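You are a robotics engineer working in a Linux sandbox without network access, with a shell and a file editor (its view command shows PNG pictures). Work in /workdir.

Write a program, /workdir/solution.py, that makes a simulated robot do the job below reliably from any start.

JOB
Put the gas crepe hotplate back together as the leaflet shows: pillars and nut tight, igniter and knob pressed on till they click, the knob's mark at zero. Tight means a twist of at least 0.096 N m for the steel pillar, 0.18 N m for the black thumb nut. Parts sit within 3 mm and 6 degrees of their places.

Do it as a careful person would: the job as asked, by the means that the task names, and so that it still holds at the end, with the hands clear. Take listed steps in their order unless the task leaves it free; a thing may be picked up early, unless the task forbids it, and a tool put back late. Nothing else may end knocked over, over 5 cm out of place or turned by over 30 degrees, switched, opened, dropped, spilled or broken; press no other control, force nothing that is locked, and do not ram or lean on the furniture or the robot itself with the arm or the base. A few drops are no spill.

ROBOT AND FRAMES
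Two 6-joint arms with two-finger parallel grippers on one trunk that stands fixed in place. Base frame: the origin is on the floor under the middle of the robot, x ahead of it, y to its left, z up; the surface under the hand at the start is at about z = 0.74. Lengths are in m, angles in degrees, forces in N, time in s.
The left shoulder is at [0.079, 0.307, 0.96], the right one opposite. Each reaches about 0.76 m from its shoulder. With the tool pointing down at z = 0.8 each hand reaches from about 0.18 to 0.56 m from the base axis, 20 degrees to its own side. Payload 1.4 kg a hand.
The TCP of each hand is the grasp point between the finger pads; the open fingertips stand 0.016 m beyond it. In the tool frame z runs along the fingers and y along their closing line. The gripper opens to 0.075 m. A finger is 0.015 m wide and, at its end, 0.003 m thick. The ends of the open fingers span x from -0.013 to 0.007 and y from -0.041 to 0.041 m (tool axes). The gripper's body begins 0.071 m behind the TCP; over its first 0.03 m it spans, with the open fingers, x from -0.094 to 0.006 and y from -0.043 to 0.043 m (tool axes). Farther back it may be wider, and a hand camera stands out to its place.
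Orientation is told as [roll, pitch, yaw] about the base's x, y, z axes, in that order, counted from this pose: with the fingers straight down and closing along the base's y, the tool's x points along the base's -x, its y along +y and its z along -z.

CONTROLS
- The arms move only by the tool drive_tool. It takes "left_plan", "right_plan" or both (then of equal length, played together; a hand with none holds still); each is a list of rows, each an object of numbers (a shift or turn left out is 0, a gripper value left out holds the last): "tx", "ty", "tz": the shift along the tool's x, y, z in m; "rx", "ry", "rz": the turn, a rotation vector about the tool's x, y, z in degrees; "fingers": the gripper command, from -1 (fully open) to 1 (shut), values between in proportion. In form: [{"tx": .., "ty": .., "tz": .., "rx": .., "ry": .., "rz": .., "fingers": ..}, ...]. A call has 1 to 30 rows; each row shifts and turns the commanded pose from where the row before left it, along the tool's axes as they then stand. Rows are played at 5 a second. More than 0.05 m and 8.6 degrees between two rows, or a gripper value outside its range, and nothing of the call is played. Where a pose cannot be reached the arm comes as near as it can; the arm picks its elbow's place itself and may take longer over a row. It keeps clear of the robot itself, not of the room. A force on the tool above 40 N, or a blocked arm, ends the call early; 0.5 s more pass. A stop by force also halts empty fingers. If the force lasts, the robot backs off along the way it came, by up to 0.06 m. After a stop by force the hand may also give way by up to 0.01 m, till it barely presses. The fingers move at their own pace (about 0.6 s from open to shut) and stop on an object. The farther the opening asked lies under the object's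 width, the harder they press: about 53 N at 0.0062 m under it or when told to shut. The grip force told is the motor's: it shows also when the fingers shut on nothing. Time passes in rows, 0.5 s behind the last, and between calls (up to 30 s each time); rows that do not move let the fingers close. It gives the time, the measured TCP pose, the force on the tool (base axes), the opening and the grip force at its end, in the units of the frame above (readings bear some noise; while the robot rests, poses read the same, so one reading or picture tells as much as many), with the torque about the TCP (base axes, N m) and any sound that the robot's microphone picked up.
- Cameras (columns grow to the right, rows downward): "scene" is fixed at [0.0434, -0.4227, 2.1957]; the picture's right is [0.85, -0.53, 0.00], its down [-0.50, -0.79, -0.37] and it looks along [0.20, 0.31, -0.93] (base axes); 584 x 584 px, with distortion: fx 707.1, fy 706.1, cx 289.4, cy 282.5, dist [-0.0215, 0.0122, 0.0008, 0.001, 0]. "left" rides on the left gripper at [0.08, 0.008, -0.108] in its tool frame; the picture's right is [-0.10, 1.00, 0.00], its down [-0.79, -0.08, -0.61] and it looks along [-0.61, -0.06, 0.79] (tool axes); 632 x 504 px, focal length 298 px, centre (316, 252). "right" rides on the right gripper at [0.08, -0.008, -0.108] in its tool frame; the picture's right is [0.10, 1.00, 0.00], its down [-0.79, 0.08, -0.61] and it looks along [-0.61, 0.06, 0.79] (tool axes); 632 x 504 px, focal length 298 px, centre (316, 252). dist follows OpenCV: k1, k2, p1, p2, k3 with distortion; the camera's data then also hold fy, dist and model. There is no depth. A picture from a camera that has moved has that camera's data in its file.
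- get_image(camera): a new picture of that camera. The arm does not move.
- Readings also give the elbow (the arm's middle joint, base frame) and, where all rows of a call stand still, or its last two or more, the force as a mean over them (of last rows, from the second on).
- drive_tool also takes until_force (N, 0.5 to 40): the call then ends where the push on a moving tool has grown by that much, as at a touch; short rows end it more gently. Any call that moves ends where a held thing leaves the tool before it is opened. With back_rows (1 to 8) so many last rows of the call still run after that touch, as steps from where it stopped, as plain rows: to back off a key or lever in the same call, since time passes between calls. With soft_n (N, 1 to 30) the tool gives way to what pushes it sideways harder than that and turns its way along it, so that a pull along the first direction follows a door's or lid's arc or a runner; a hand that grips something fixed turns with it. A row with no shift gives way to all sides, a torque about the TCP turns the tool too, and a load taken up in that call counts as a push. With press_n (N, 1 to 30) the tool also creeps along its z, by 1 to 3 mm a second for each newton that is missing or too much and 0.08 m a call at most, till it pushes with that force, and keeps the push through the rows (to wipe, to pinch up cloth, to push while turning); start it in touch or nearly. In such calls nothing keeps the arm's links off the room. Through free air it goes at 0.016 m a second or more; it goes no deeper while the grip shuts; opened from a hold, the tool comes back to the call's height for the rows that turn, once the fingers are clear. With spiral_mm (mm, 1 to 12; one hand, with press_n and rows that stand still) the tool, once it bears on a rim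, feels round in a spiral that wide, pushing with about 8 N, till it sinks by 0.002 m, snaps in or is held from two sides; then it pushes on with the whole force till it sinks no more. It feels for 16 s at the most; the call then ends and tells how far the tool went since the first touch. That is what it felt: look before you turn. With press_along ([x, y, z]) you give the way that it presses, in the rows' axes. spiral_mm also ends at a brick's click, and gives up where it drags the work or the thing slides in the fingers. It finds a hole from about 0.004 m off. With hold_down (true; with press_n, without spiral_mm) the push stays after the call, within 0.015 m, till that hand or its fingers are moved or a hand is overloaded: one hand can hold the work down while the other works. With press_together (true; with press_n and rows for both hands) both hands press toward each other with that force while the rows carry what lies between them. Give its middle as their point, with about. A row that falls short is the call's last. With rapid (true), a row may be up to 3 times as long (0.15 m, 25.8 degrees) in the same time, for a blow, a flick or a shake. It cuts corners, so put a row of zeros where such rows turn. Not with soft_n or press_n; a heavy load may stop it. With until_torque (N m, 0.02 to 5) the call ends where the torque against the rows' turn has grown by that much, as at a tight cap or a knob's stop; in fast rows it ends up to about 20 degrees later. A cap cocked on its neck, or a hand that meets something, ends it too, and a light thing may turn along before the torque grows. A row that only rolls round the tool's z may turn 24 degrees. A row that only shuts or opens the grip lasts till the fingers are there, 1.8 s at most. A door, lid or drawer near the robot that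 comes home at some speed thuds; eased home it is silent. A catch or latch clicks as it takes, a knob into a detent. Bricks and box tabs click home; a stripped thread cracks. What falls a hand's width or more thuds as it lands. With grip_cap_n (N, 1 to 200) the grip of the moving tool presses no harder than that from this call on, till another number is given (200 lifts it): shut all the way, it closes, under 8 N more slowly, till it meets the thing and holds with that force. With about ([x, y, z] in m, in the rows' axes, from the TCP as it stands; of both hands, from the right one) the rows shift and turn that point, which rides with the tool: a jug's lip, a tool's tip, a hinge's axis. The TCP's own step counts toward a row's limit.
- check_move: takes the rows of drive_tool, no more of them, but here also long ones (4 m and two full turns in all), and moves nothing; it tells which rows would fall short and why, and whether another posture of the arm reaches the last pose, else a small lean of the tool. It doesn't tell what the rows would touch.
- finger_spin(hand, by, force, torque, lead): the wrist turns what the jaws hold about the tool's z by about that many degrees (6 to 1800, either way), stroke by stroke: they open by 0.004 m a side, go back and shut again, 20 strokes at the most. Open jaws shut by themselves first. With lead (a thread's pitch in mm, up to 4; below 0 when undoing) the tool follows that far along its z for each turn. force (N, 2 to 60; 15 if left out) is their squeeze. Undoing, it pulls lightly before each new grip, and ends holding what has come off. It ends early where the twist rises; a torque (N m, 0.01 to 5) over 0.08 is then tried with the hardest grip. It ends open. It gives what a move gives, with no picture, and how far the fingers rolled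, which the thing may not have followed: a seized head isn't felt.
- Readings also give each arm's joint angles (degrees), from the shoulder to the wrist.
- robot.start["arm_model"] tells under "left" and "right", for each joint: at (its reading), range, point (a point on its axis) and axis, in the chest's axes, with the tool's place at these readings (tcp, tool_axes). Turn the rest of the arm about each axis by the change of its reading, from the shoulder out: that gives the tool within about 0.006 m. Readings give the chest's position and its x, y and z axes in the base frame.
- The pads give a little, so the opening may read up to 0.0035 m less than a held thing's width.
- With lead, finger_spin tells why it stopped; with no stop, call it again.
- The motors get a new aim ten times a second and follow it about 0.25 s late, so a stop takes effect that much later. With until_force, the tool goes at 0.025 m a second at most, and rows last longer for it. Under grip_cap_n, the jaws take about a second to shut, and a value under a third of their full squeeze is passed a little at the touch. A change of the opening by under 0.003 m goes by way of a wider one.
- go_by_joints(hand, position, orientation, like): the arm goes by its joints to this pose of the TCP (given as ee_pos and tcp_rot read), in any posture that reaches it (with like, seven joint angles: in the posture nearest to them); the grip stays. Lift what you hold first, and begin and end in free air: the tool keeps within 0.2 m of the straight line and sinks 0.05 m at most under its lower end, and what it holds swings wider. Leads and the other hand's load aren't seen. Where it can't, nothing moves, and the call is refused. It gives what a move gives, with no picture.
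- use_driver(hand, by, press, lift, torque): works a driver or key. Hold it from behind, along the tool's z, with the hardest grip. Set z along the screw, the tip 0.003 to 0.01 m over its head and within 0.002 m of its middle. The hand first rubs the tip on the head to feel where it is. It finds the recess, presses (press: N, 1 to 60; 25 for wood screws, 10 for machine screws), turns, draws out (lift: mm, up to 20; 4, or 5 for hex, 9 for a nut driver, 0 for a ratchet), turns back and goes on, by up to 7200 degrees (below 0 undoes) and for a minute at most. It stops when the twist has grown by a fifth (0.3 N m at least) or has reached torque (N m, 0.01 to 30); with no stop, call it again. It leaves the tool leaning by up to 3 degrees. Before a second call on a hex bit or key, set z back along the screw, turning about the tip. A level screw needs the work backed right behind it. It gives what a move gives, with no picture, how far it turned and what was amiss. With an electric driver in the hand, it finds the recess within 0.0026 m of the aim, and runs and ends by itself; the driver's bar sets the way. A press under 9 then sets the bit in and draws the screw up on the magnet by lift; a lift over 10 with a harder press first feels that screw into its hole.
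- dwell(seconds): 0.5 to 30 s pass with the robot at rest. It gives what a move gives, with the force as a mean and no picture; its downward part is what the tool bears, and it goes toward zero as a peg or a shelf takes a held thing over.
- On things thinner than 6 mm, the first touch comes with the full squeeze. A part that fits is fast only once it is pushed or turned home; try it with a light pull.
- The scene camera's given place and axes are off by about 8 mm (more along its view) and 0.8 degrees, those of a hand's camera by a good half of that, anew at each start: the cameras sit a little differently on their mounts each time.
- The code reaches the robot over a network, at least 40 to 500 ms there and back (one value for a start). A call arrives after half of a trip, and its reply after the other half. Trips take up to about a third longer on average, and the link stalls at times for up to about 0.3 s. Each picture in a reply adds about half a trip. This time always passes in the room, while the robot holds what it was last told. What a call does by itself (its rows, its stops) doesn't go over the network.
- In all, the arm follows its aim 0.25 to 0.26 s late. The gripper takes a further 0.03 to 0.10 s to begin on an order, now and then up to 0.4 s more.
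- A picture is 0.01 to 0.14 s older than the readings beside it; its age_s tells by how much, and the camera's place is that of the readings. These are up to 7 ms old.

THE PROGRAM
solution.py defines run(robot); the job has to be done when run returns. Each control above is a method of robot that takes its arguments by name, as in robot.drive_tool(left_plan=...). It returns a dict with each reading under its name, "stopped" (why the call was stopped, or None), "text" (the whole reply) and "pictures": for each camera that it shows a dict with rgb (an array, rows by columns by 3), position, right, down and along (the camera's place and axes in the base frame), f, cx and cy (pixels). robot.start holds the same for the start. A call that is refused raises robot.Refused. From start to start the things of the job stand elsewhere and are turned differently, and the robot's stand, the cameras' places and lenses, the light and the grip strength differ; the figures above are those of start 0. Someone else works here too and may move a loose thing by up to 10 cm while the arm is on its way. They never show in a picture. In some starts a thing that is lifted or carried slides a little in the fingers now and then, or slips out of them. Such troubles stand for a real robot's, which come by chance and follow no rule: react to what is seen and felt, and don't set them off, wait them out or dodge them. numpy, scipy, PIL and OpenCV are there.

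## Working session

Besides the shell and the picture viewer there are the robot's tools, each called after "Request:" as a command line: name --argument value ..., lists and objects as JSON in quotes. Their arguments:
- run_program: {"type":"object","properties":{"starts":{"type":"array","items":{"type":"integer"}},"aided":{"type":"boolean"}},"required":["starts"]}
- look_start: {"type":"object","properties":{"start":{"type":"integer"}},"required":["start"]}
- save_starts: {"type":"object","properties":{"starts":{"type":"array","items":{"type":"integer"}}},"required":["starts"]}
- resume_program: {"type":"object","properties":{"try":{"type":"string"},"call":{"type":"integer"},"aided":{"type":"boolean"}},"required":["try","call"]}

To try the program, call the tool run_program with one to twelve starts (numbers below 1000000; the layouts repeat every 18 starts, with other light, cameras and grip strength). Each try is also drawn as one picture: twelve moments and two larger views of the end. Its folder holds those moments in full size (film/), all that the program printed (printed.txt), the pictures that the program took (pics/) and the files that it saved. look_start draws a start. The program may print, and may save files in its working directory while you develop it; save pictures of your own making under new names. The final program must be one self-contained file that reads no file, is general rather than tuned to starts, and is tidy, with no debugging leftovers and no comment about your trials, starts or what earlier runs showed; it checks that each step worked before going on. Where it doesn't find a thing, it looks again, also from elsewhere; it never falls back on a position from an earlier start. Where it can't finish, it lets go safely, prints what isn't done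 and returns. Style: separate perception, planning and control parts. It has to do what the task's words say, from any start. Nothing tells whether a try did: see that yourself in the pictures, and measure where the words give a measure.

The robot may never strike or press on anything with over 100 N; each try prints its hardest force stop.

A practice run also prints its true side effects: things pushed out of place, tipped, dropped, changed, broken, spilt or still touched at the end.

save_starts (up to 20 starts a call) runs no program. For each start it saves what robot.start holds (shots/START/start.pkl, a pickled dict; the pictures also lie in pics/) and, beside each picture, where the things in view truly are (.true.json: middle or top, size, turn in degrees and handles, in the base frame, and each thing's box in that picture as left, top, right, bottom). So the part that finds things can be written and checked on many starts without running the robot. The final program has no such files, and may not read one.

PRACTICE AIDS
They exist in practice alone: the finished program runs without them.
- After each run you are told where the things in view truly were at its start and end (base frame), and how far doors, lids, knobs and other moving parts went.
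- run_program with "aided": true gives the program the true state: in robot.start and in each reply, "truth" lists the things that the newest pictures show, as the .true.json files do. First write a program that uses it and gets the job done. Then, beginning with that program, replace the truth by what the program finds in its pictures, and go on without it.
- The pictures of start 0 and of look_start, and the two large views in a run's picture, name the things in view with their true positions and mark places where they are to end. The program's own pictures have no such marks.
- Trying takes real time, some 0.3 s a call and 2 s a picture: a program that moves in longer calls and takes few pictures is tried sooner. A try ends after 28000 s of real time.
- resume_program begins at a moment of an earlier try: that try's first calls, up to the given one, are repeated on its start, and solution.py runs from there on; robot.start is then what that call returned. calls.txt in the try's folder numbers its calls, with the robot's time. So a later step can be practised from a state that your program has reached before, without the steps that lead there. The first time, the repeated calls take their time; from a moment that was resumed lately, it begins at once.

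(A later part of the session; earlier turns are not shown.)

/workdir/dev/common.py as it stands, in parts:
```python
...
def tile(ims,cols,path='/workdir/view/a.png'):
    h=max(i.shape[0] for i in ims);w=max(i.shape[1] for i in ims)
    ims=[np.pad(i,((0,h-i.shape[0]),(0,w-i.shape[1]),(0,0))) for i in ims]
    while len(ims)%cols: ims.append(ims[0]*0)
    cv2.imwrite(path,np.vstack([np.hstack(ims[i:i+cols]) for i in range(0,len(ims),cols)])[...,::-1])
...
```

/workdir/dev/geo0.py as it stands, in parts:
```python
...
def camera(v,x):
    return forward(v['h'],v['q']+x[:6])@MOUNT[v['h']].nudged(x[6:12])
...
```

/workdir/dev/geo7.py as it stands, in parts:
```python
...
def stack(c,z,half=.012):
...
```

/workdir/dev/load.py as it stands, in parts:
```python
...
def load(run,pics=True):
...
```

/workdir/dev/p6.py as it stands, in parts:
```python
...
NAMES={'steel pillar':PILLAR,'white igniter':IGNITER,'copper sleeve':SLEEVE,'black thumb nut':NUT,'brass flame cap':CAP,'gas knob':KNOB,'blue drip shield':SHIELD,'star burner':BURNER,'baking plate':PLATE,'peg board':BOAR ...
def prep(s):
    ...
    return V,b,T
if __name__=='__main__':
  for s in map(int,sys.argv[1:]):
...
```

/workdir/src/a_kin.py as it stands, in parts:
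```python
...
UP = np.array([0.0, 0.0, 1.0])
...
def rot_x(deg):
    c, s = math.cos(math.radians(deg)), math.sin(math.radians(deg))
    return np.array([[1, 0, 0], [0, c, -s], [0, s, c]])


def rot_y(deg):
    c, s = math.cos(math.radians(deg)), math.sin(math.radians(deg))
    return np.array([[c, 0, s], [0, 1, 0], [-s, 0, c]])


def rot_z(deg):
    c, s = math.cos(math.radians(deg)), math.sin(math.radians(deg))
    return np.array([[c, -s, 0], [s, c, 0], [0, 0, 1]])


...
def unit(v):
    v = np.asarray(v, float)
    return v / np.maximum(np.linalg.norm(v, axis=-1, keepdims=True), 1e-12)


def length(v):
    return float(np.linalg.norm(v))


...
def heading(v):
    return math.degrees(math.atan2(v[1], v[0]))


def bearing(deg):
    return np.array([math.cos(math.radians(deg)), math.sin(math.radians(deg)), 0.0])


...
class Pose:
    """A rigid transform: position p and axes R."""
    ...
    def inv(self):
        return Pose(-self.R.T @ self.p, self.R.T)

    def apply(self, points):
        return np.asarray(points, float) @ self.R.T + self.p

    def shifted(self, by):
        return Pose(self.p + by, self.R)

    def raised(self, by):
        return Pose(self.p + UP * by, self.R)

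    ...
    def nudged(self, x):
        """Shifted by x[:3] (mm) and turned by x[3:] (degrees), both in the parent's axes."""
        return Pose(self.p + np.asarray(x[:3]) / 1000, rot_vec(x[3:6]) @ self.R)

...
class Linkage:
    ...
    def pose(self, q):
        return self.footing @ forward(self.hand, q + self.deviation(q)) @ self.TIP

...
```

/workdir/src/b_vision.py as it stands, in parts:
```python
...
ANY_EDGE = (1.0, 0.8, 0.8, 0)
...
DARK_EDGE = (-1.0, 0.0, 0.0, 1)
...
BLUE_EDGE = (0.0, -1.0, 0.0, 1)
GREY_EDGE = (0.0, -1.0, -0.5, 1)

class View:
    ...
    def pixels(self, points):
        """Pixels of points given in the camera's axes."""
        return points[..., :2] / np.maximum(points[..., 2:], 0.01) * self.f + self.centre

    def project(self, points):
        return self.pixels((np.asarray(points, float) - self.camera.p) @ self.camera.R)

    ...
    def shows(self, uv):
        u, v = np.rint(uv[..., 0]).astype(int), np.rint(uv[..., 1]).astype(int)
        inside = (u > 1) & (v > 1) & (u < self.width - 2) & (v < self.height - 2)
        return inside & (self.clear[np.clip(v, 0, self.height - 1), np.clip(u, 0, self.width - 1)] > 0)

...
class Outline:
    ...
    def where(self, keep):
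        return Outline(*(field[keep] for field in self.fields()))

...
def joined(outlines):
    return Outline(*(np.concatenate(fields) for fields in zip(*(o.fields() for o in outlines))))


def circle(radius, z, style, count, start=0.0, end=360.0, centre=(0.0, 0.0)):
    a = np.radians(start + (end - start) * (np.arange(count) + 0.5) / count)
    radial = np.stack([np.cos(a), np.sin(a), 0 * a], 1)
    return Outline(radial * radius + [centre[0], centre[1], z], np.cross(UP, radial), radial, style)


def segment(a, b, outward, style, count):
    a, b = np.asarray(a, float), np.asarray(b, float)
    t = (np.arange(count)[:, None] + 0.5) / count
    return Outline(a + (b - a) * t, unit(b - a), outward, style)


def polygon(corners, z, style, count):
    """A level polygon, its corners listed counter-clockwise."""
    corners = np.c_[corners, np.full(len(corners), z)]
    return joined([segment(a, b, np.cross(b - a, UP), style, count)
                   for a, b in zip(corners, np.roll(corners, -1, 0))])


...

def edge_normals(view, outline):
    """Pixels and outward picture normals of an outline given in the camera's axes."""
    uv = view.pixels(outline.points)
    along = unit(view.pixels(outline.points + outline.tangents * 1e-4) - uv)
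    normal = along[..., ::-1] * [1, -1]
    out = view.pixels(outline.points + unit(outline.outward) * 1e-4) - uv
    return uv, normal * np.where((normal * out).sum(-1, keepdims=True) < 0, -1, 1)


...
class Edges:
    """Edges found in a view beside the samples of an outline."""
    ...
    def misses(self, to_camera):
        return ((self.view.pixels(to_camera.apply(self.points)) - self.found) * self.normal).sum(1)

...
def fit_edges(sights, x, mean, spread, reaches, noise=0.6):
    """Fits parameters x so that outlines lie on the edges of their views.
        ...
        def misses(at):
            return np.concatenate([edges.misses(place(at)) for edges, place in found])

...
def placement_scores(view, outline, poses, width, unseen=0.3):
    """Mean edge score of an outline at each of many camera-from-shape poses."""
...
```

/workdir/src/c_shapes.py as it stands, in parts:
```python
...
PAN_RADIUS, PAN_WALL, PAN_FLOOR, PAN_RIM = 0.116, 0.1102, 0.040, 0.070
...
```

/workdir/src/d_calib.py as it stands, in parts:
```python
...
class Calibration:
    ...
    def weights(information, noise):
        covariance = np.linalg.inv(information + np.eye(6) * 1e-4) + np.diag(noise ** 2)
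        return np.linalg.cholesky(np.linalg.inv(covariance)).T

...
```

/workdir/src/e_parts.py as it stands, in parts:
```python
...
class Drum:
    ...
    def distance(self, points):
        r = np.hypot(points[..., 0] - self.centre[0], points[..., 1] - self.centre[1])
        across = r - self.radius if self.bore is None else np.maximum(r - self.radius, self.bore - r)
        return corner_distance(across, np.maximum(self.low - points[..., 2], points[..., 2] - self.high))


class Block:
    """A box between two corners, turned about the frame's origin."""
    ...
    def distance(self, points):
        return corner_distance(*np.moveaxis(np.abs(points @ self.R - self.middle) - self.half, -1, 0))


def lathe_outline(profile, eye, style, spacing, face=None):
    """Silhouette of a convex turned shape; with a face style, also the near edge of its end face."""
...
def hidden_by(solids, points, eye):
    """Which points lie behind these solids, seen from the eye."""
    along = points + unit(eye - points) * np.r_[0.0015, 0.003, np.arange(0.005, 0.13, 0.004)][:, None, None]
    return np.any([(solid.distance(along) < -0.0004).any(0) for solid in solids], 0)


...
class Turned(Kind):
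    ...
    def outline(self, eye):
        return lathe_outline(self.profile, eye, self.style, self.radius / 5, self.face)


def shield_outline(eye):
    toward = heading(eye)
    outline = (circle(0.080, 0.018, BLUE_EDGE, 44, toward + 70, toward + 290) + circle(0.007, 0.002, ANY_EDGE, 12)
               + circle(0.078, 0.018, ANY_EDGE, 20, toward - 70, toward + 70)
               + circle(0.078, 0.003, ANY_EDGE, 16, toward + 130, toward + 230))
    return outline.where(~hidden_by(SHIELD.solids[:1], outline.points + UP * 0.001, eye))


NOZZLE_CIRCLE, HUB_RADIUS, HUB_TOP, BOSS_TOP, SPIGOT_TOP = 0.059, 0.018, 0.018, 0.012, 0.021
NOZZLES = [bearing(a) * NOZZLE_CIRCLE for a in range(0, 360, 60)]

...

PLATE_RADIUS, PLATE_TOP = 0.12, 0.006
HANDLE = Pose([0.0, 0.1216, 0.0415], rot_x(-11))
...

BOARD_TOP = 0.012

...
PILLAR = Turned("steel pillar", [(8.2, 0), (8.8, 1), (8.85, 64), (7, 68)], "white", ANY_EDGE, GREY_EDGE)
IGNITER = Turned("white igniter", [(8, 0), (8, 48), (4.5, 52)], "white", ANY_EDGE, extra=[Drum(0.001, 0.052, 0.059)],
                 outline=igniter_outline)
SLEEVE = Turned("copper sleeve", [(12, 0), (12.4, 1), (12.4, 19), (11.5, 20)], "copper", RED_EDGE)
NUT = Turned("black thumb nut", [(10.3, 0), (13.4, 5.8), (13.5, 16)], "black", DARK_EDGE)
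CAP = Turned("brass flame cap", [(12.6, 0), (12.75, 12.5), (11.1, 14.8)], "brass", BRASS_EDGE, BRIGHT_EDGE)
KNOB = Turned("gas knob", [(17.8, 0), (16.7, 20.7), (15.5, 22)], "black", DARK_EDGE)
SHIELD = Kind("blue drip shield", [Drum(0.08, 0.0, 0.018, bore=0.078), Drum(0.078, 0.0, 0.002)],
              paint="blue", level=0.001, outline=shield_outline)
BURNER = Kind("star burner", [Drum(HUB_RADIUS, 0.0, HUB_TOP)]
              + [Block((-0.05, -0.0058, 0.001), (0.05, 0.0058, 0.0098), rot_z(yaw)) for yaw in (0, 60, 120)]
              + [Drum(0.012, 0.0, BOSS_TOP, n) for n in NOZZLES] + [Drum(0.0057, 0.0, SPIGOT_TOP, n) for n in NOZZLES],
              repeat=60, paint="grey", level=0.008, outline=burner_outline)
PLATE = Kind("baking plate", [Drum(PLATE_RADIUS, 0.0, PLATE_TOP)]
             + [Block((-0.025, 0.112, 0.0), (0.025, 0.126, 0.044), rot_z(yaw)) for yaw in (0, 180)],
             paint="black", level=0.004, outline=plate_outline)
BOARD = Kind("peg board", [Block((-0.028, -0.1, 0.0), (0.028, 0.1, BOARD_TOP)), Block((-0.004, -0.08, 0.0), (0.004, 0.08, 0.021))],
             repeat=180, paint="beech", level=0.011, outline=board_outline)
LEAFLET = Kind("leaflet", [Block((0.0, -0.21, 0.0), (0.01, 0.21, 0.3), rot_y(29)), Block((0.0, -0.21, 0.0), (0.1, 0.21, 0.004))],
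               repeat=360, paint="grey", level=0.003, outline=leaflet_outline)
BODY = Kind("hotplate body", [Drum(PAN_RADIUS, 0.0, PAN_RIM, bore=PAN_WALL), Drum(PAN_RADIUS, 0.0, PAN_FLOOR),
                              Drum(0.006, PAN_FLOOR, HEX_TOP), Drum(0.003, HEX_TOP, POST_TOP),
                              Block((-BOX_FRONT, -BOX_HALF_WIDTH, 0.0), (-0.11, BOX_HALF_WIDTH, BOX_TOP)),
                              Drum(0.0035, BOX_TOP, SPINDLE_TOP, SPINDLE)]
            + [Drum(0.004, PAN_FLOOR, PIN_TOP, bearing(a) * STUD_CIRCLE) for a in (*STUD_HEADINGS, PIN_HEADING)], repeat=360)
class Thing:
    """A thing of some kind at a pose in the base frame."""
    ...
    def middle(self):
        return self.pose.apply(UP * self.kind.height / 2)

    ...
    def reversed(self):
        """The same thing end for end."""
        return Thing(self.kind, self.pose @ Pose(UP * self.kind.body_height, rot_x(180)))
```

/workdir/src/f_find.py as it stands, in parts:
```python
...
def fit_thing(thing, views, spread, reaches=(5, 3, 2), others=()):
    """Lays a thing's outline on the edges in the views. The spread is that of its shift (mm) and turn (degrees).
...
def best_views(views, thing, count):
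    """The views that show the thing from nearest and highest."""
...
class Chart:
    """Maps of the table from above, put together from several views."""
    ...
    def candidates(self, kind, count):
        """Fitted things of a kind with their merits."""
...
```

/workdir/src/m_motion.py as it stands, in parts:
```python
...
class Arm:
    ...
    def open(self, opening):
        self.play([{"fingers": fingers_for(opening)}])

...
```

View /workdir/view/a.png

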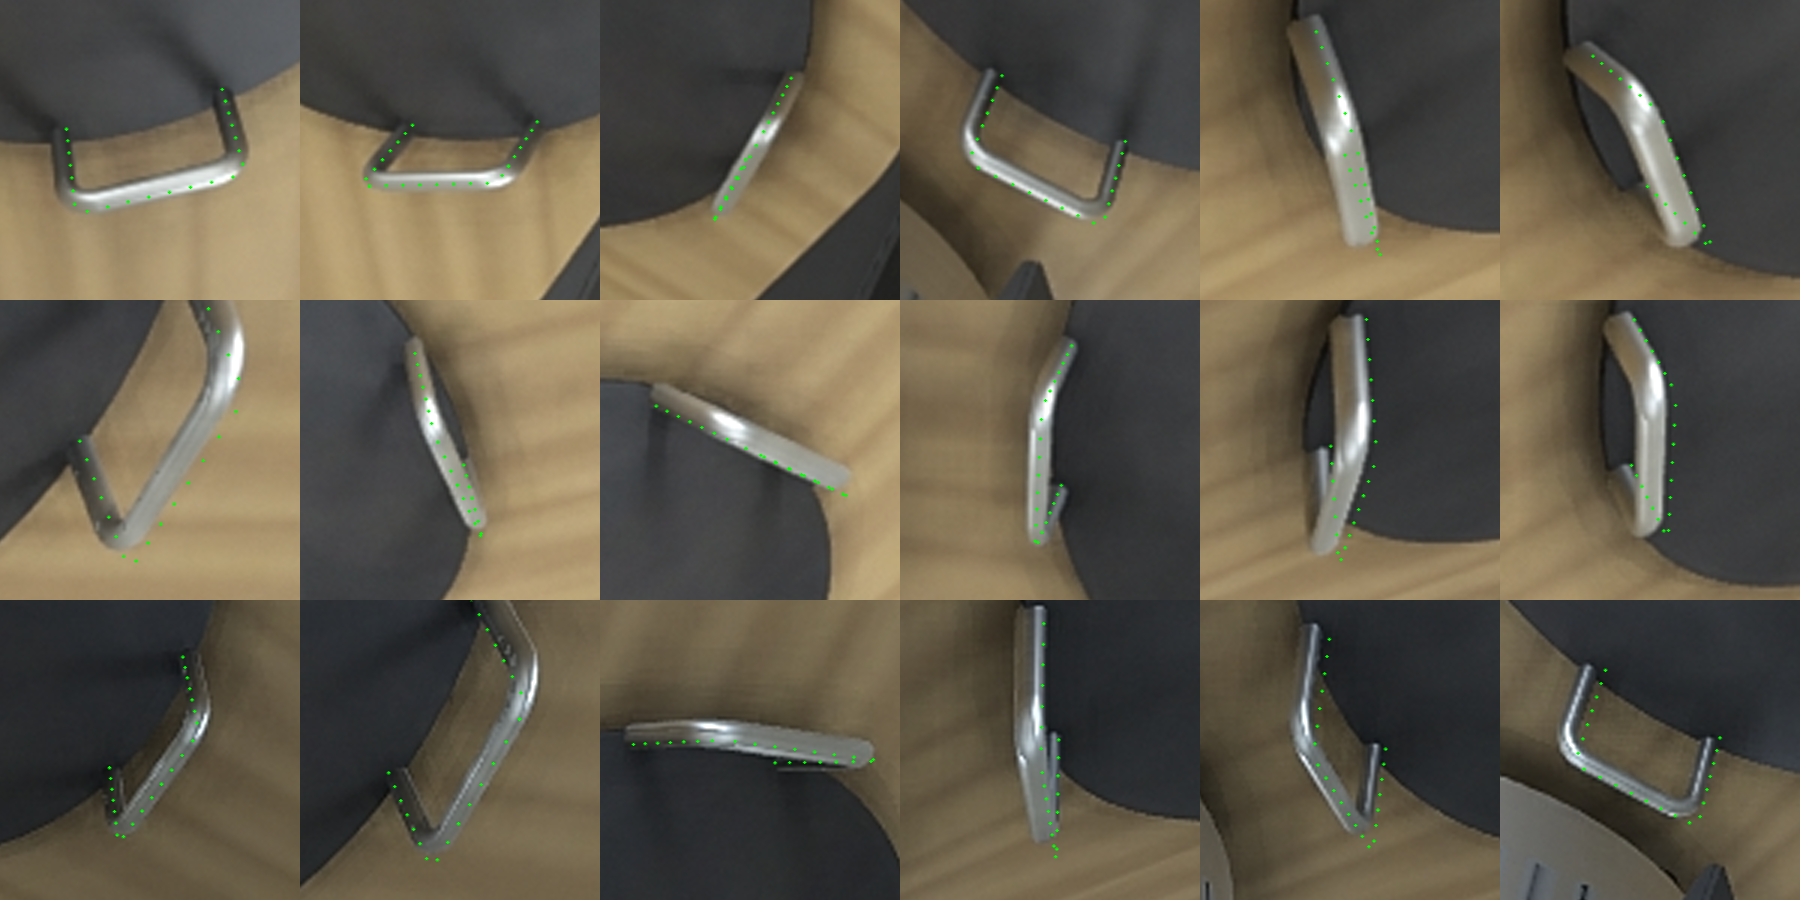

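```bash
cd /workdir; python3 - <<'E'
p='src/e_parts.py'; s=open(p).read()
s=s.replace("[(12.6, 0), (12.75, 12.5), (11.1, 14.8)]","[(12.6, 0.7), (12.75, 13.4), (11.1, 15.8)]")
s=s.replace("Block((0.0, -0.21, 0.0), (0.01, 0.21, 0.3), rot_y(29)), Block((0.0, -0.21, 0.0), (0.1, 0.21, 0.004))]","Block((0.0, -0.21, 0.0), (0.012, 0.21, 0.3), rot_y(29))]")
open(p,'w').write(s)
p='src/b_vision.py'; s=open(p).read()
s=s.replace('''def edge_normals(view''','''def rod(eye, a, b, radius, style, count):
    """The two silhouette lines of a thin round rod from a to b."""
    a, b = np.asarray(a, float), np.asarray(b, float)
    n = unit(np.cross(b - a, eye - a))
    return joined([segment(a + n * s * radius, b + n * s * radius, n * s, style, count) for s in (-1, 1)])


def edge_normals(view''')
open(p,'w').write(s)
E
cat > dev/p11.py <<'E'
from p6 import *
def plate_o(P):
    R,top,hy,hz,hw,r,tilt,low=P
    def f(eye):
        parts=[lathe_outline([(R/1e3,low/1e3),(R/1e3,top/1e3)],eye,DARK_EDGE,.007)]
        for a in (0,180):
            H=Pose(R=rot_z(a))@Pose([0,hy/1e3,hz/1e3],rot_x(-tilt))
            for A,B in (((-.015,0,0),(.015,0,0)),((hw/1e3,0,-.006),(hw/1e3,0,-.032)),((-hw/1e3,0,-.006),(-hw/1e3,0,-.032))):
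                parts.append(rod(eye,H.apply(A),H.apply(B),r/1e3,ANY_EDGE,8))
        return joined(parts)
    return f
def shield_o(P):
    R,top,ri,rf,zf,rb,h=np.array(P)/1e3
    def f(eye):
        t=heading(eye)
        o=circle(R,top,BLUE_EDGE,40,t+75,t+285)+circle(h,zf,(0,1,0,1),12)+circle(ri,top,ANY_EDGE,20,t-60,t+60)+circle(rf,zf,ANY_EDGE,16,t+130,t+230)
        if length(eye[:2])>.13: o=o+circle(rb,0,BLUE_EDGE,16,t-45,t+45)
        return o
    return f
def board_o(P):
    w,l,z=np.array(P)/1e3
    return lambda eye: polygon([(-w,-l),(w,-l),(w,l),(-w,l)],z,ANY_EDGE,14)
D={PLATE:[],SHIELD:[],BOARD:[]}
PLATE.outline=plate_o([120,6,121.6,41,21,3,11,0])
for s in (36,41,44,45,49,51):
    V,b,T=prep(s)
    C=Chart([v for v in V if v.hand=='left'],b.p[2],b.apply([-.15,.33,0]),np.array([.15,.2]),[Thing(BODY,b)])
    th=max(C.candidates(BOARD,1),key=lambda f:f[0])[2]; D[BOARD].append((best_views(C.views,th,4),th))
    for t in T:
        k=NAMES.get(t['name'])
        if k not in (PLATE,SHIELD): continue
        W=[v for v in V if v.hand==('left' if t['c'][1]>b.p[1] else 'right')]
        th=Thing(k,Pose([*t['c'][:2],b.p[2]],rot_z(t['yaw']+90))); W=best_views(W,th,5)
        f,sh,n=fit_thing(th,W,(6,6,.5,.2,.2,2),(12,8,5,3,2)); D[k].append((W,f))
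    for v in V: del v.paints
def cost(k,L):
    c=[]
    for W,f in L:
        for v in W[:3]:
            g,sh,n=fit_thing(f,[v],(2,2,1,.2,.2,1),(3,2))
            tc=v.camera.inv()@g.pose; e=Edges(v,k.outline(tc.inv().p),tc,2); m=e.misses(tc)
            c.append((e.weight*np.exp(-m**2/.5)).mean())
    return np.mean(c)
for k,mk,P in ((PLATE,plate_o,[120,6,121.6,41,21,3,11,0]),(SHIELD,shield_o,[80,18,78,76,2.5,77,7]),(BOARD,board_o,[28,100,12])):
    P=np.array(P,float)
    def ev(P): k.outline=mk(P); return cost(k,D[k])
    best=ev(P); print(k.name,best)
    for step in (1.2,.6,.3):
        for it in range(2):
            for i in range(len(P)):
                for d in (step,-step):
                    Q=P.copy(); Q[i]+=d; c=ev(Q)
                    if c>best: best,P=c,Q; break
    print(P.tolist(),best)
E
cd dev; time python3 p11.py
```

```text
baking plate 0.5263697522976324
[120.30000000000001, 7.8, 121.89999999999999, 39.199999999999996, 21.9, 2.7, 10.400000000000002, -1.8] 0.739379666025942
blue drip shield 0.6026163647975732
[80.0, 16.8, 79.8, 77.2, 3.7, 75.8, 6.7] 0.7967731966940987
peg board 0.8947663323234271
[28.0, 100.3, 10.8] 0.909733007710268
real	1m31.724s
user	1m28.410s
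sys	0m3.346s
```

```bash
cd /workdir; python3 - <<'E'
p='src/e_parts.py'; s=open(p).read()
a=s.index('def shield_outline'); b=s.index('NOZZLE_CIRCLE, HUB')
s=s[:a]+'''def shield_outline(eye):
    toward = heading(eye)
    parts = [circle(0.080, 0.0175, BLUE_EDGE, 40, toward + 75, toward + 285), circle(0.0068, 0.003, BLUE_HOLE, 12),
             circle(0.0795, 0.0175, ANY_EDGE, 20, toward - 60, toward + 60), circle(0.077, 0.0036, ANY_EDGE, 16, toward + 130, toward + 230)]
    if length(eye[:2]) > 0.08 + 0.25 * eye[2]:
        parts.append(circle(0.076, 0.0005, BLUE_EDGE, 16, toward - 45, toward + 45))
    return joined(parts)


'''+s[b:]
a=s.index('PLATE_RADIUS, PLATE_TOP ='); b=s.index('BOARD_TOP = 0.012')
s=s[:a]+'''PLATE_RADIUS, PLATE_TOP, HANDLE_LEG = 0.1202, 0.009, 0.0217
HANDLES = [Pose(R=rot_z(turn)) @ Pose([0.0, 0.1218, 0.0408], rot_x(-10.5)) for turn in (0, 180)]


def handles_outline(eye):
    rods = [((-0.015, 0, 0), (0.015, 0, 0))] + [((x, 0, -0.006), (x, 0, -0.03)) for x in (-HANDLE_LEG, HANDLE_LEG)]
    return joined([rod(eye, *handle.apply(ends), 0.0027, ANY_EDGE, 6) for handle in HANDLES for ends in rods])


def plate_outline(eye):
    return lathe_outline([(PLATE_RADIUS, 0.0), (PLATE_RADIUS, PLATE_TOP)], eye, DARK_EDGE, 0.007) + handles_outline(eye)


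'''+s[b:]
s=s.replace('''repeat=360, paint="grey", level=0.003''','''repeat=360, paint="grey", level=0.003''')
s=s.replace('''             paint="black", level=0.004''','''             repeat=180, paint="black", level=0.006''')
open(p,'w').write(s)
p='src/b_vision.py'; s=open(p).read()
s=s.replace("GREY_EDGE = (0.0","BLUE_HOLE = (0.0, 1.0, 0.0, 1)\nGREY_EDGE = (0.0")
open(p,'w').write(s)
E
cat > src/f_find.py <<'E'
# ======================================================================================
# Perception: finding things on the table
# ======================================================================================

CELL = 0.002
RING = np.array([bearing(a) for a in range(0, 360, 45)])
STANDING, LYING = (6, 6, 1, 0.2, 0.2, 4), (8, 8, 3, 8, 8, 10)
LEAST_MERIT = 0.27


def ramp(x, start, end):
    return np.clip((x - start) / (end - start), 0, 1)


def tints(view):
    """Logarithms of brightness, of green to red and of blue to red."""
    logs = np.log(cv2.GaussianBlur(view.rgb, (0, 0), 0.8) + 6)
    return np.stack([logs.mean(-1), logs[..., 1] - logs[..., 0], logs[..., 2] - logs[..., 0]], -1)


def wood_tint(views):
    """The usual tint of the table in one camera's pictures."""
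    samples = np.concatenate([tints(view)[view.clear > 0][::40] for view in views])
    return np.median(samples[(samples[:, 2] < -0.25) & (samples[:, 2] > -1.0) & (samples[:, 1] > -0.35)], 0)


def dye(view, wood):
    """Gives the view a map, 0 to 255, of each paint; the table's wood is the yardstick."""
    light, green, blue = np.moveaxis(tints(view) - wood.astype(np.float32), -1, 0)
    woody = ramp(np.abs(blue), 0.3, 0.15) * ramp(np.abs(green), 0.2, 0.1)
    table = (woody > 0.9) & (view.clear > 0)
    if table.sum() > 20000:
        light = light - np.clip(np.median(light[table]), -0.3, 0.3)
    grey = ramp(blue, 0.1, 0.25) * ramp(blue, 0.95, 0.75) * ramp(green, -0.12, 0.0)
    paints = {"wood": woody, "beech": woody * ramp(green, -0.01, -0.05) * ramp(light, -0.3, 0.0), "grey": grey,
              "black": grey * ramp(light, -0.3, -0.6), "white": grey * ramp(light, -0.55, -0.25),
              "brass": ramp(blue, -0.2, -0.45) * ramp(green, -0.35, -0.2), "copper": ramp(green, -0.2, -0.35),
              "blue": ramp(blue, 0.65, 0.9)}
    view.paints = {name: np.uint8(share * 255) for name, share in paints.items()}
    return view


def fit_thing(thing, views, spread, reaches=(5, 3, 2), others=()):
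    """Lays a thing's outline on the edges in the views. The spread is that of its shift (mm) and turn (degrees).

    Returns the thing in its new pose, the share of its outline that lies on edges, and how many samples were in sight."""
    pivot = Pose(thing.middle)

    def moved(x):
        return pivot.nudged(x) @ pivot.inv() @ thing.pose

    def outline(eye):
        whole = thing.kind.outline(eye)
        for other in others:
            there = other.pose.inv() @ thing.pose
            whole = whole.where(~hidden_by(other.kind.solids, there.apply(whole.points), there.apply(eye)))
        return whole

    sights = [(view, outline, lambda x, camera=view.camera.inv(): camera @ moved(x)) for view in views]
    x, _, agree, count = fit_edges(sights, np.zeros(6), 0, spread, reaches)
    return Thing(thing.kind, moved(x)), agree / max(count, 1), count


def best_views(views, thing, count):
    """The views that show the thing from nearest and highest."""
    def worth(view):
        offset = view.camera.p - thing.middle
        return view.shows(view.project(thing.middle + RING * thing.kind.radius * 0.7)).mean() * offset[2] / length(offset) ** 2

    ranked = sorted(((worth(view), k) for k, view in enumerate(views)), reverse=True)[:count]
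    return [views[k] for value, k in ranked if value > max(0.3 * ranked[0][0], 0.5)]


def turn_plate(plate, views):
    """The plate, turned so that its handles lie on theirs in the views."""
    def score(pose):
        return sum(placement_scores(view, handles_outline(pose.inv().apply(view.camera.p)), [view.camera.inv() @ pose], 2)[0]
                   for view in views)

    return Thing(PLATE, max((plate.pose @ Pose(R=rot_z(turn)) for turn in np.arange(0, 180, 2)), key=score))


def stances(kind, table):
    """The ways in which a thing may rest over the origin: poses, and the level at which it shows best."""
    turns = {BURNER: range(0, 60, 6), BOARD: range(0, 180, 4), LEAFLET: range(-30, 31, 2)}.get(kind, [0])
    found = [([Pose(UP * table, rot_z(turn)) for turn in turns], table + kind.level)]
    if kind in (PILLAR, IGNITER):
        found.append(([Pose(UP * (table + BOARD_TOP))], table + BOARD_TOP + kind.level))
        lying = Pose([-kind.body_height / 2, 0, table + 0.011], rot_y(90))
        found.append(([Pose(R=rot_z(turn)) @ lying for turn in range(0, 180, 12)], table + 0.014))
    return found


def clash(first, second):
    """Whether two things could not both be where they are."""
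    if first.kind.radius > second.kind.radius:
        first, second = second, first
    axis = first.pose.apply(np.outer(np.linspace(0.15, 0.85, 6) * first.kind.height, UP))
    return second.distance(axis).min() < (0.002 if second.kind in (BOARD, PLATE) else min(0.6 * first.kind.radius, 0.01))


class Chart:
    """Maps of a part of the table from above, put together from several views."""

    def __init__(self, views, table, middle, reach, known):
        self.views, self.table, self.known, self.maps = views, table, [], {}
        self.corner = np.asarray(middle[:2]) - reach
        self.shape = tuple(int(2 * r / CELL) for r in reach)
        x, y = (np.float32(self.corner[k] + CELL * np.arange(self.shape[k])) for k in range(2))
        self.points = np.stack(np.broadcast_arrays(x[:, None], y[None], np.float32(0)), -1)
        self.clear, self.weights = [view.clear * np.uint8(255) for view in views], []
        for view in views:
            offset = self.points + np.float32(UP * table - view.camera.p)
            square = np.einsum("ijk,ijk->ij", offset, offset)
            ahead = offset @ np.float32(view.camera.R[:, 2]) > 0.08
            self.weights.append(np.float32((view.camera.p[2] - table) / 255) / square * (square < 0.3) * ahead)
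        self.wood = self.level("wood", table)
        for thing in known:
            self.learn(thing)

    def learn(self, thing):
        """Takes a thing as known; a tall one is blotted out of the views."""
        self.known.append(thing)
        hull = {BODY: np.r_[circle(PAN_RADIUS, 0.0, ANY_EDGE, 30).points, circle(PAN_RADIUS, PAN_RIM, ANY_EDGE, 30).points],
                LEAFLET: np.array(list(itertools.product([0], np.linspace(-0.21, 0.21, 15), np.linspace(0, 0.3, 15)))) @ rot_y(29).T}
        if thing.kind in hull:
            for view, clear in zip(self.views, self.clear):
                seen = view.camera.inv().apply(thing.pose.apply(hull[thing.kind]))
                if (seen[:, 2] > 0.03).any():
                    cv2.fillConvexPoly(clear, cv2.convexHull(np.int32(view.pixels(seen[seen[:, 2] > 0.03]))), 0)
            self.maps = {}

    def level(self, paint, z):
        """The mean share of a paint, over the views, on the level plane at height z."""
        if (paint, z) not in self.maps:
            total = np.zeros(self.shape + (2,), np.float32) + np.float32([0, 0.3])
            for view, clear, weight in zip(self.views, self.clear, self.weights):
                lens = np.array([[view.f, 0, view.centre[0]], [0, view.f, view.centre[1]], [0, 0, 1]])
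                grid = np.c_[[0, CELL, 0], [CELL, 0, 0], np.r_[self.corner, z] - view.camera.p]
                total += weight[..., None] * cv2.warpPerspective(
                    np.dstack([view.paints[paint] & clear, clear]), lens @ view.camera.R.T @ grid, self.shape[::-1],
                    flags=cv2.INTER_LINEAR | cv2.WARP_INVERSE_MAP)
            self.maps[paint, z] = total[..., 0] / total[..., 1]
        return self.maps[paint, z]

    def match(self, kind, pose, z):
        """For each cell: how much more of its paint a thing there has than its surroundings, which must be wood in part."""
        half = int((kind.radius + (kind.height / 2 if pose.tilt > 45 else 0) + 0.014) / CELL)
        steps = np.arange(-half, half + 1) * CELL
        inside = np.uint8(Thing(kind, pose).distance(np.stack(np.broadcast_arrays(steps[:, None], steps[None], z), -1)) < 0)
        away = cv2.distanceTransform(1 - inside, cv2.DIST_L2, 3) * CELL
        inside, ring = (np.float32(mask / mask.sum()) for mask in (inside, (away > 0.004) & (away < 0.012)))
        contrast = cv2.filter2D(self.level(kind.paint, z), -1, inside - ring, borderType=cv2.BORDER_CONSTANT)
        return contrast * (cv2.filter2D(self.wood, -1, ring, borderType=cv2.BORDER_CONSTANT) > 0.2)

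    def seeds(self, kind, count):
        """Likely poses of things of a kind, each with its contrast."""
        for poses, z in stances(kind, self.table):
            matches = np.array([self.match(kind, pose, z) for pose in poses])
            score, left = matches.max(0), count
            while left and score.max() > 0.15:
                cell = np.unravel_index(np.argmax(score), self.shape)
                seed = Thing(kind, poses[int(np.argmax(matches[:, cell[0], cell[1]]))].shifted(self.points[cell]))
                if self.possible(seed):
                    left -= 1
                    yield seed, float(score[cell])
                cv2.circle(score, (int(cell[1]), int(cell[0])), int(np.clip(kind.radius, 0.016, 0.05) / CELL), 0, -1)

    def possible(self, thing):
        on_board = thing.pose.tilt < 45 and thing.pose.p[2] > self.table + BOARD_TOP / 2
        if on_board and not any(other.kind is BOARD and other.distance(thing.pose.p) < 0.005 for other in self.known):
            return False
        return not any(clash(thing, other) for other in self.known if other.kind is not BOARD or not on_board)

    def candidates(self, kind, count):
        """Fitted things of a kind with their merits."""
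        found = []
        for seed, contrast in self.seeds(kind, count):
            views, lying = best_views(self.views, seed, 5), seed.pose.tilt > 45
            if not views:
                continue
            if kind is PLATE:
                seed = turn_plate(fit_thing(seed, views, STANDING, (14, 9, 5))[0], views)
            ends = [seed, seed.reversed()] if kind is IGNITER and lying else [seed]
            reaches = (5, 3, 2) if isinstance(kind, Turned) else (14, 9, 5, 3, 2)
            thing, share, _ = max((fit_thing(end, views, LYING if lying else STANDING, reaches) for end in ends), key=lambda fit: fit[1])
            thing.merit = share * math.sqrt(contrast)
            if thing.merit > LEAST_MERIT:
                found.append(thing)
        return found

    def find(self, wanted):
        """The best set of things that do not clash; wanted lists a kind as often as it is missing."""
        found = []
        for paint in dict.fromkeys((kind.paint, isinstance(kind, Turned) or kind) for kind in wanted):
            kinds = [kind for kind in wanted if (kind.paint, isinstance(kind, Turned) or kind) == paint]
            pool = [thing for kind in dict.fromkeys(kinds) for thing in self.candidates(kind, len(kinds) + 1)]
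            pool.sort(key=lambda thing: -thing.merit)
            for thing in max((best_set([first] + pool, kinds) for first in pool), default=[],
                             key=lambda things: sum(thing.merit - 0.2 for thing in things)):
                self.learn(thing)
                found.append(thing)
        return found


def best_set(pool, kinds):
    """Takes things in their order, as long as their kind is wanted and they do not clash."""
    chosen = []
    for thing in pool:
        if sum(other.kind is thing.kind for other in chosen) < kinds.count(thing.kind) and not any(clash(thing, other) for other in chosen):
            chosen.append(thing)
    return chosen
E
python3 - <<'E'
p='/workdir/dev/p6.py'; s=open(p).read()
s=s[:s.index("if __name__")]+'''ALL=[LEAFLET,PLATE,SHIELD,BURNER,BOARD]+[CAP]*6+[SLEEVE,KNOB,NUT]+[PILLAR]*3+[IGNITER]
if __name__=='__main__':
  for s in map(int,sys.argv[1:]):
    V,b,T=prep(s); t0=time.time()
    C=Chart(V,b.p[2],b.p,np.array([.33,.64]),[Thing(BODY,b)])
    F=C.find(ALL); o=[]
    for th in F:
        d=min([(length((t['c']-th.middle)),t['name']) for t in T if NAMES.get(t['name']) is th.kind],default=(-.001,''))
        o.append('%s %.2f%s[%.0f]'%(th.kind.name.split()[-1][:3],th.merit,'L' if th.pose.tilt>45 else 'b' if th.pose.p[2]>b.p[2]+.006 else '',d[0]*1000))
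    print(s,len(F),' '.join(o),'time %.0f'%(time.time()-t0),flush=True)
    import pickle; pickle.dump((b.p,b.R,[(t.kind.name,t.pose.p,t.pose.R) for t in F]),open(f'/workdir/runs/015_start{s}/found.pkl','wb'))
'''
open(p,'w').write(s)
E
cd dev; export OMP_NUM_THREADS=1; (python3 p6.py 36 38 39 41 43 44 > /tmp/a.txt 2>&1 &  python3 p6.py 45 48 49 50 51 52 > /tmp/b.txt 2>&1; wait); cat /tmp/a.txt /tmp/b.txt
```

```text
36 18 lea 0.60[-1] pla 0.71[4] shi 0.58[2] bur 0.58[4] boa 0.60[-1] cap 0.57[2] cap 0.55[1] cap 0.53[2] cap 0.52[3] cap 0.51[2] cap 0.43[2] sle 0.56[5] nut 0.63[3] kno 0.42[-1] pil 0.66[4] pil 0.62L[6] ign 0.48[348] pil 0.46b[5] time 21
38 18 lea 0.54[-1] pla 0.65[1] shi 0.57[2] bur 0.70[2] boa 0.64[-1] cap 0.70[1] cap 0.67[2] cap 0.61[1] cap 0.55[1] cap 0.55[2] cap 0.53[1] sle 0.57[1] nut 0.73[2] kno 0.36[-1] ign 0.63b[1] pil 0.60b[2] pil 0.58[2] pil 0.48[1] time 24
39 17 lea 0.68[-1] pla 0.60[2] shi 0.61[3] bur 0.51[1] boa 0.60[-1] cap 0.76[2] cap 0.67[2] cap 0.63[1] cap 0.58[2] cap 0.55[1] cap 0.45[1] sle 0.58[1] nut 0.69[3] pil 0.63[3] pil 0.62[3] pil 0.45[3] ign 0.40L[556] time 23
41 17 lea 0.43[-1] pla 0.54[3] shi 0.45[1] bur 0.71[2] boa 0.39[1] cap 0.75[1] cap 0.72[1] cap 0.67[1] cap 0.58[3] cap 0.58[3] cap 0.55[2] sle 0.71[1] nut 0.87[1] pil 0.60[2] pil 0.48[2] ign 0.45[2] pil 0.43[2] time 22
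43 18 lea 0.60[-1] pla 0.59[3] shi 0.34[3] bur 0.56[4] boa 0.54[-1] cap 0.59[2] cap 0.58[3] cap 0.58[1] cap 0.58[3] cap 0.49[3] cap 0.32[1] sle 0.51[1] nut 0.58[1] kno 0.52[-1] pil 0.47b[4] pil 0.46[4] pil 0.43[4] ign 0.34[315] time 22
44 17 lea 0.61[-1] pla 0.57[3] shi 0.64[2] bur 0.62[1] boa 0.58[-1] cap 0.68[1] cap 0.67[3] cap 0.64[1] cap 0.63[2] cap 0.59[1] cap 0.56[1] sle 0.63[2] nut 0.67[1] kno 0.51[2] pil 0.84L[4] ign 0.70b[3] pil 0.67b[4] time 19
45 17 lea 0.60[-1] pla 0.51[2] shi 0.57[2] bur 0.55[2] boa 0.41[-1] cap 0.79[3] cap 0.70[3] cap 0.70[3] cap 0.63[1] cap 0.62[3] cap 0.59[2] sle 0.61[3] nut 0.67[2] ign 0.59[3] pil 0.50b[3] pil 0.34[3] pil 0.33[200] time 22
48 18 lea 0.57[-1] pla 0.55[2] shi 0.56[4] bur 0.40[4] boa 0.58[-1] cap 0.79[3] cap 0.74[3] cap 0.65[3] cap 0.61[3] cap 0.58[3] cap 0.42[3] sle 0.80[3] nut 0.77[6] kno 0.31[-1] pil 0.51[3] pil 0.51b[5] ign 0.46b[4] pil 0.32L[980] time 23
49 18 lea 0.58[-1] pla 0.59[3] shi 0.30[6] bur 0.37[9] boa 0.55[-1] cap 0.67[6] cap 0.56[2] cap 0.51[7] cap 0.48[2] cap 0.47[6] cap 0.41[6] sle 0.46[3] kno 0.57[2] nut 0.41[8] pil 0.68[3] ign 0.54[2] pil 0.44[1] pil 0.44b[2] time 24
50 18 lea 0.48[-1] pla 0.53[2] shi 0.66[1] bur 0.70[3] boa 0.71[-1] cap 0.59[1] cap 0.59[1] cap 0.57[1] cap 0.55[1] cap 0.55[1] cap 0.51[1] sle 0.65[0] nut 0.66[1] kno 0.58[2] ign 0.80b[3] pil 0.57[3] pil 0.49[2] pil 0.39L[4] time 24
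51 17 pla 0.62[2] shi 0.45[4] bur 0.59[3] boa 0.40[-1] cap 0.90[3] cap 0.88[3] cap 0.78[4] cap 0.62[2] cap 0.60[2] cap 0.55[4] sle 0.56[1] nut 0.63[2] kno 0.38[-1] pil 0.71[1] ign 0.55L[4] pil 0.54b[2] pil 0.35[3] time 22
52 18 lea 0.36[-1] pla 0.66[3] shi 0.54[6] bur 0.75[5] boa 0.69[-1] cap 0.75[3] cap 0.74[4] cap 0.73[4] cap 0.69[5] cap 0.60[5] cap 0.53[5] sle 0.73[9] nut 0.52[4] kno 0.50[3] ign 0.73[3] pil 0.60b[4] pil 0.52[4] pil 0.48[3] time 18
```

```bash
cd /workdir; python3 - <<'E'
p='src/f_find.py'; s=open(p).read()
s=s.replace('''    axis = first.pose.apply(np.outer(np.linspace(0.15, 0.85, 6) * first.kind.height, UP))
    return second.distance(axis).min() < (0.002 if second.kind in (BOARD, PLATE) else min(0.6 * first.kind.radius, 0.01))
''','''    if second.kind in (BOARD, PLATE):
        return first.pose.tilt < 45 and second.distance(first.pose.raised(0.003).p) < -0.001
    axis = first.pose.apply(np.outer(np.linspace(0.15, 0.85, 6) * first.kind.height, UP))
    return second.distance(axis).min() < min(0.6 * first.kind.radius, 0.01)
''')
open(p,'w').write(s)
E
cat > dev/p12.py <<'E'
from p6 import *
import pickle
KN={k.name:k for k in list(NAMES.values())+[LEAFLET]}
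ims=[]
for s in (36,39,41,43,45,48,51):
    V,b,T=prep(s); F=[Thing(KN[n],Pose(p,R)) for n,p,R in pickle.load(open(f'/workdir/runs/015_start{s}/found.pkl','rb'))[2]]
    C=Chart(V,b.p[2],b.apply([-.17,.3,0]),np.array([.14,.27]),[Thing(BODY,b)]+[f for f in F if not isinstance(f.kind,Turned)])
    z=b.p[2]
    cover=sum((w>0)*cv2.warpPerspective(c,np.array([[v.f,0,v.centre[0]],[0,v.f,v.centre[1]],[0,0,1]])@v.camera.R.T@np.c_[[0,CELL,0],[CELL,0,0],np.r_[C.corner,z]-v.camera.p],C.shape[::-1],flags=cv2.WARP_INVERSE_MAP)/255 for v,c,w in zip(V,C.clear,C.weights))
    for m in (C.wood,C.level('black',z+.019),C.level('white',z+.045),C.level('white',z+.014),cover/10): ims.append(cv2.resize(np.uint8(np.clip(m,0,1)*255)[...,None].repeat(3,-1),None,fx=1.35,fy=1.35))
    for k in (KNOB,IGNITER):
        print(s,k.name,[(np.round(b.inv().apply(t.middle)*1000).astype(int).tolist(),round(t.merit,2)) for t in C.candidates(k,3)],[np.round(b.inv().apply(t['c'])*1000) for t in T if t['name']==k.name])
tile(ims,5)
E
cd dev; python3 p12.py
```

```text
36 gas knob [([-150, 176, 10], 0.46)] []
36 white igniter [([-194, 210, 30], 0.5), ([-250, 526, 30], 0.33), ([-263, 550, 30], 0.48), ([-217, 330, 42], 0.28), ([-131, 356, 11], 0.64), ([-117, 361, 11], 0.56), ([-259, 543, 9], 0.28)] [array([-192.,  210.,   29.])]
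39 gas knob [] []
39 white igniter [([-186, 462, 29], 0.4), ([-241, 350, 30], 0.31), ([-237, 336, 30], 0.27), ([-233, 247, 10], 0.47), ([-240, 244, 6], 0.34)] [array([-229.,  244.,    8.])]
41 gas knob [([-141, 161, 12], 0.4)] [array([-140.,  162.,   11.])]
41 white igniter [([-217, 201, 31], 0.45), ([-291, 306, 8], 0.27)] [array([-217.,  201.,   29.])]
43 gas knob [([-219, 98, 11], 0.53)] []
43 white igniter [([-244, 523, 30], 0.27), ([-183, 273, 41], 0.32), ([-219, 219, 12], 0.47), ([-260, 488, 11], 0.29)] [array([-218.,  219.,    8.])]
45 gas knob [([-195, 104, 8], 0.41)] []
45 white igniter [([-216, 292, 29], 0.6), ([-244, 531, 30], 0.29), ([-157, 273, 40], 0.29), ([-84, 305, 12], 0.39), ([-254, 550, 11], 0.28)] [array([-214.,  289.,   29.])]
48 gas knob [([-187, 191, 11], 0.32)] []
48 white igniter [([-137, 476, 28], 0.33), ([-182, 251, 41], 0.45), ([-195, 319, 41], 0.31), ([-269, 416, 11], 0.32), ([-280, 496, 11], 0.45)] [array([-180.,  248.,   41.])]
51 gas knob [([-241, 212, 11], 0.38)] []
51 white igniter [([-180, 525, 30], 0.29), ([-216, 316, 30], 0.48), ([-126, 400, 41], 0.32), ([-217, 278, 4], 0.55), ([-254, 293, 11], 0.27)] [array([-217.,  277.,    8.])]
```

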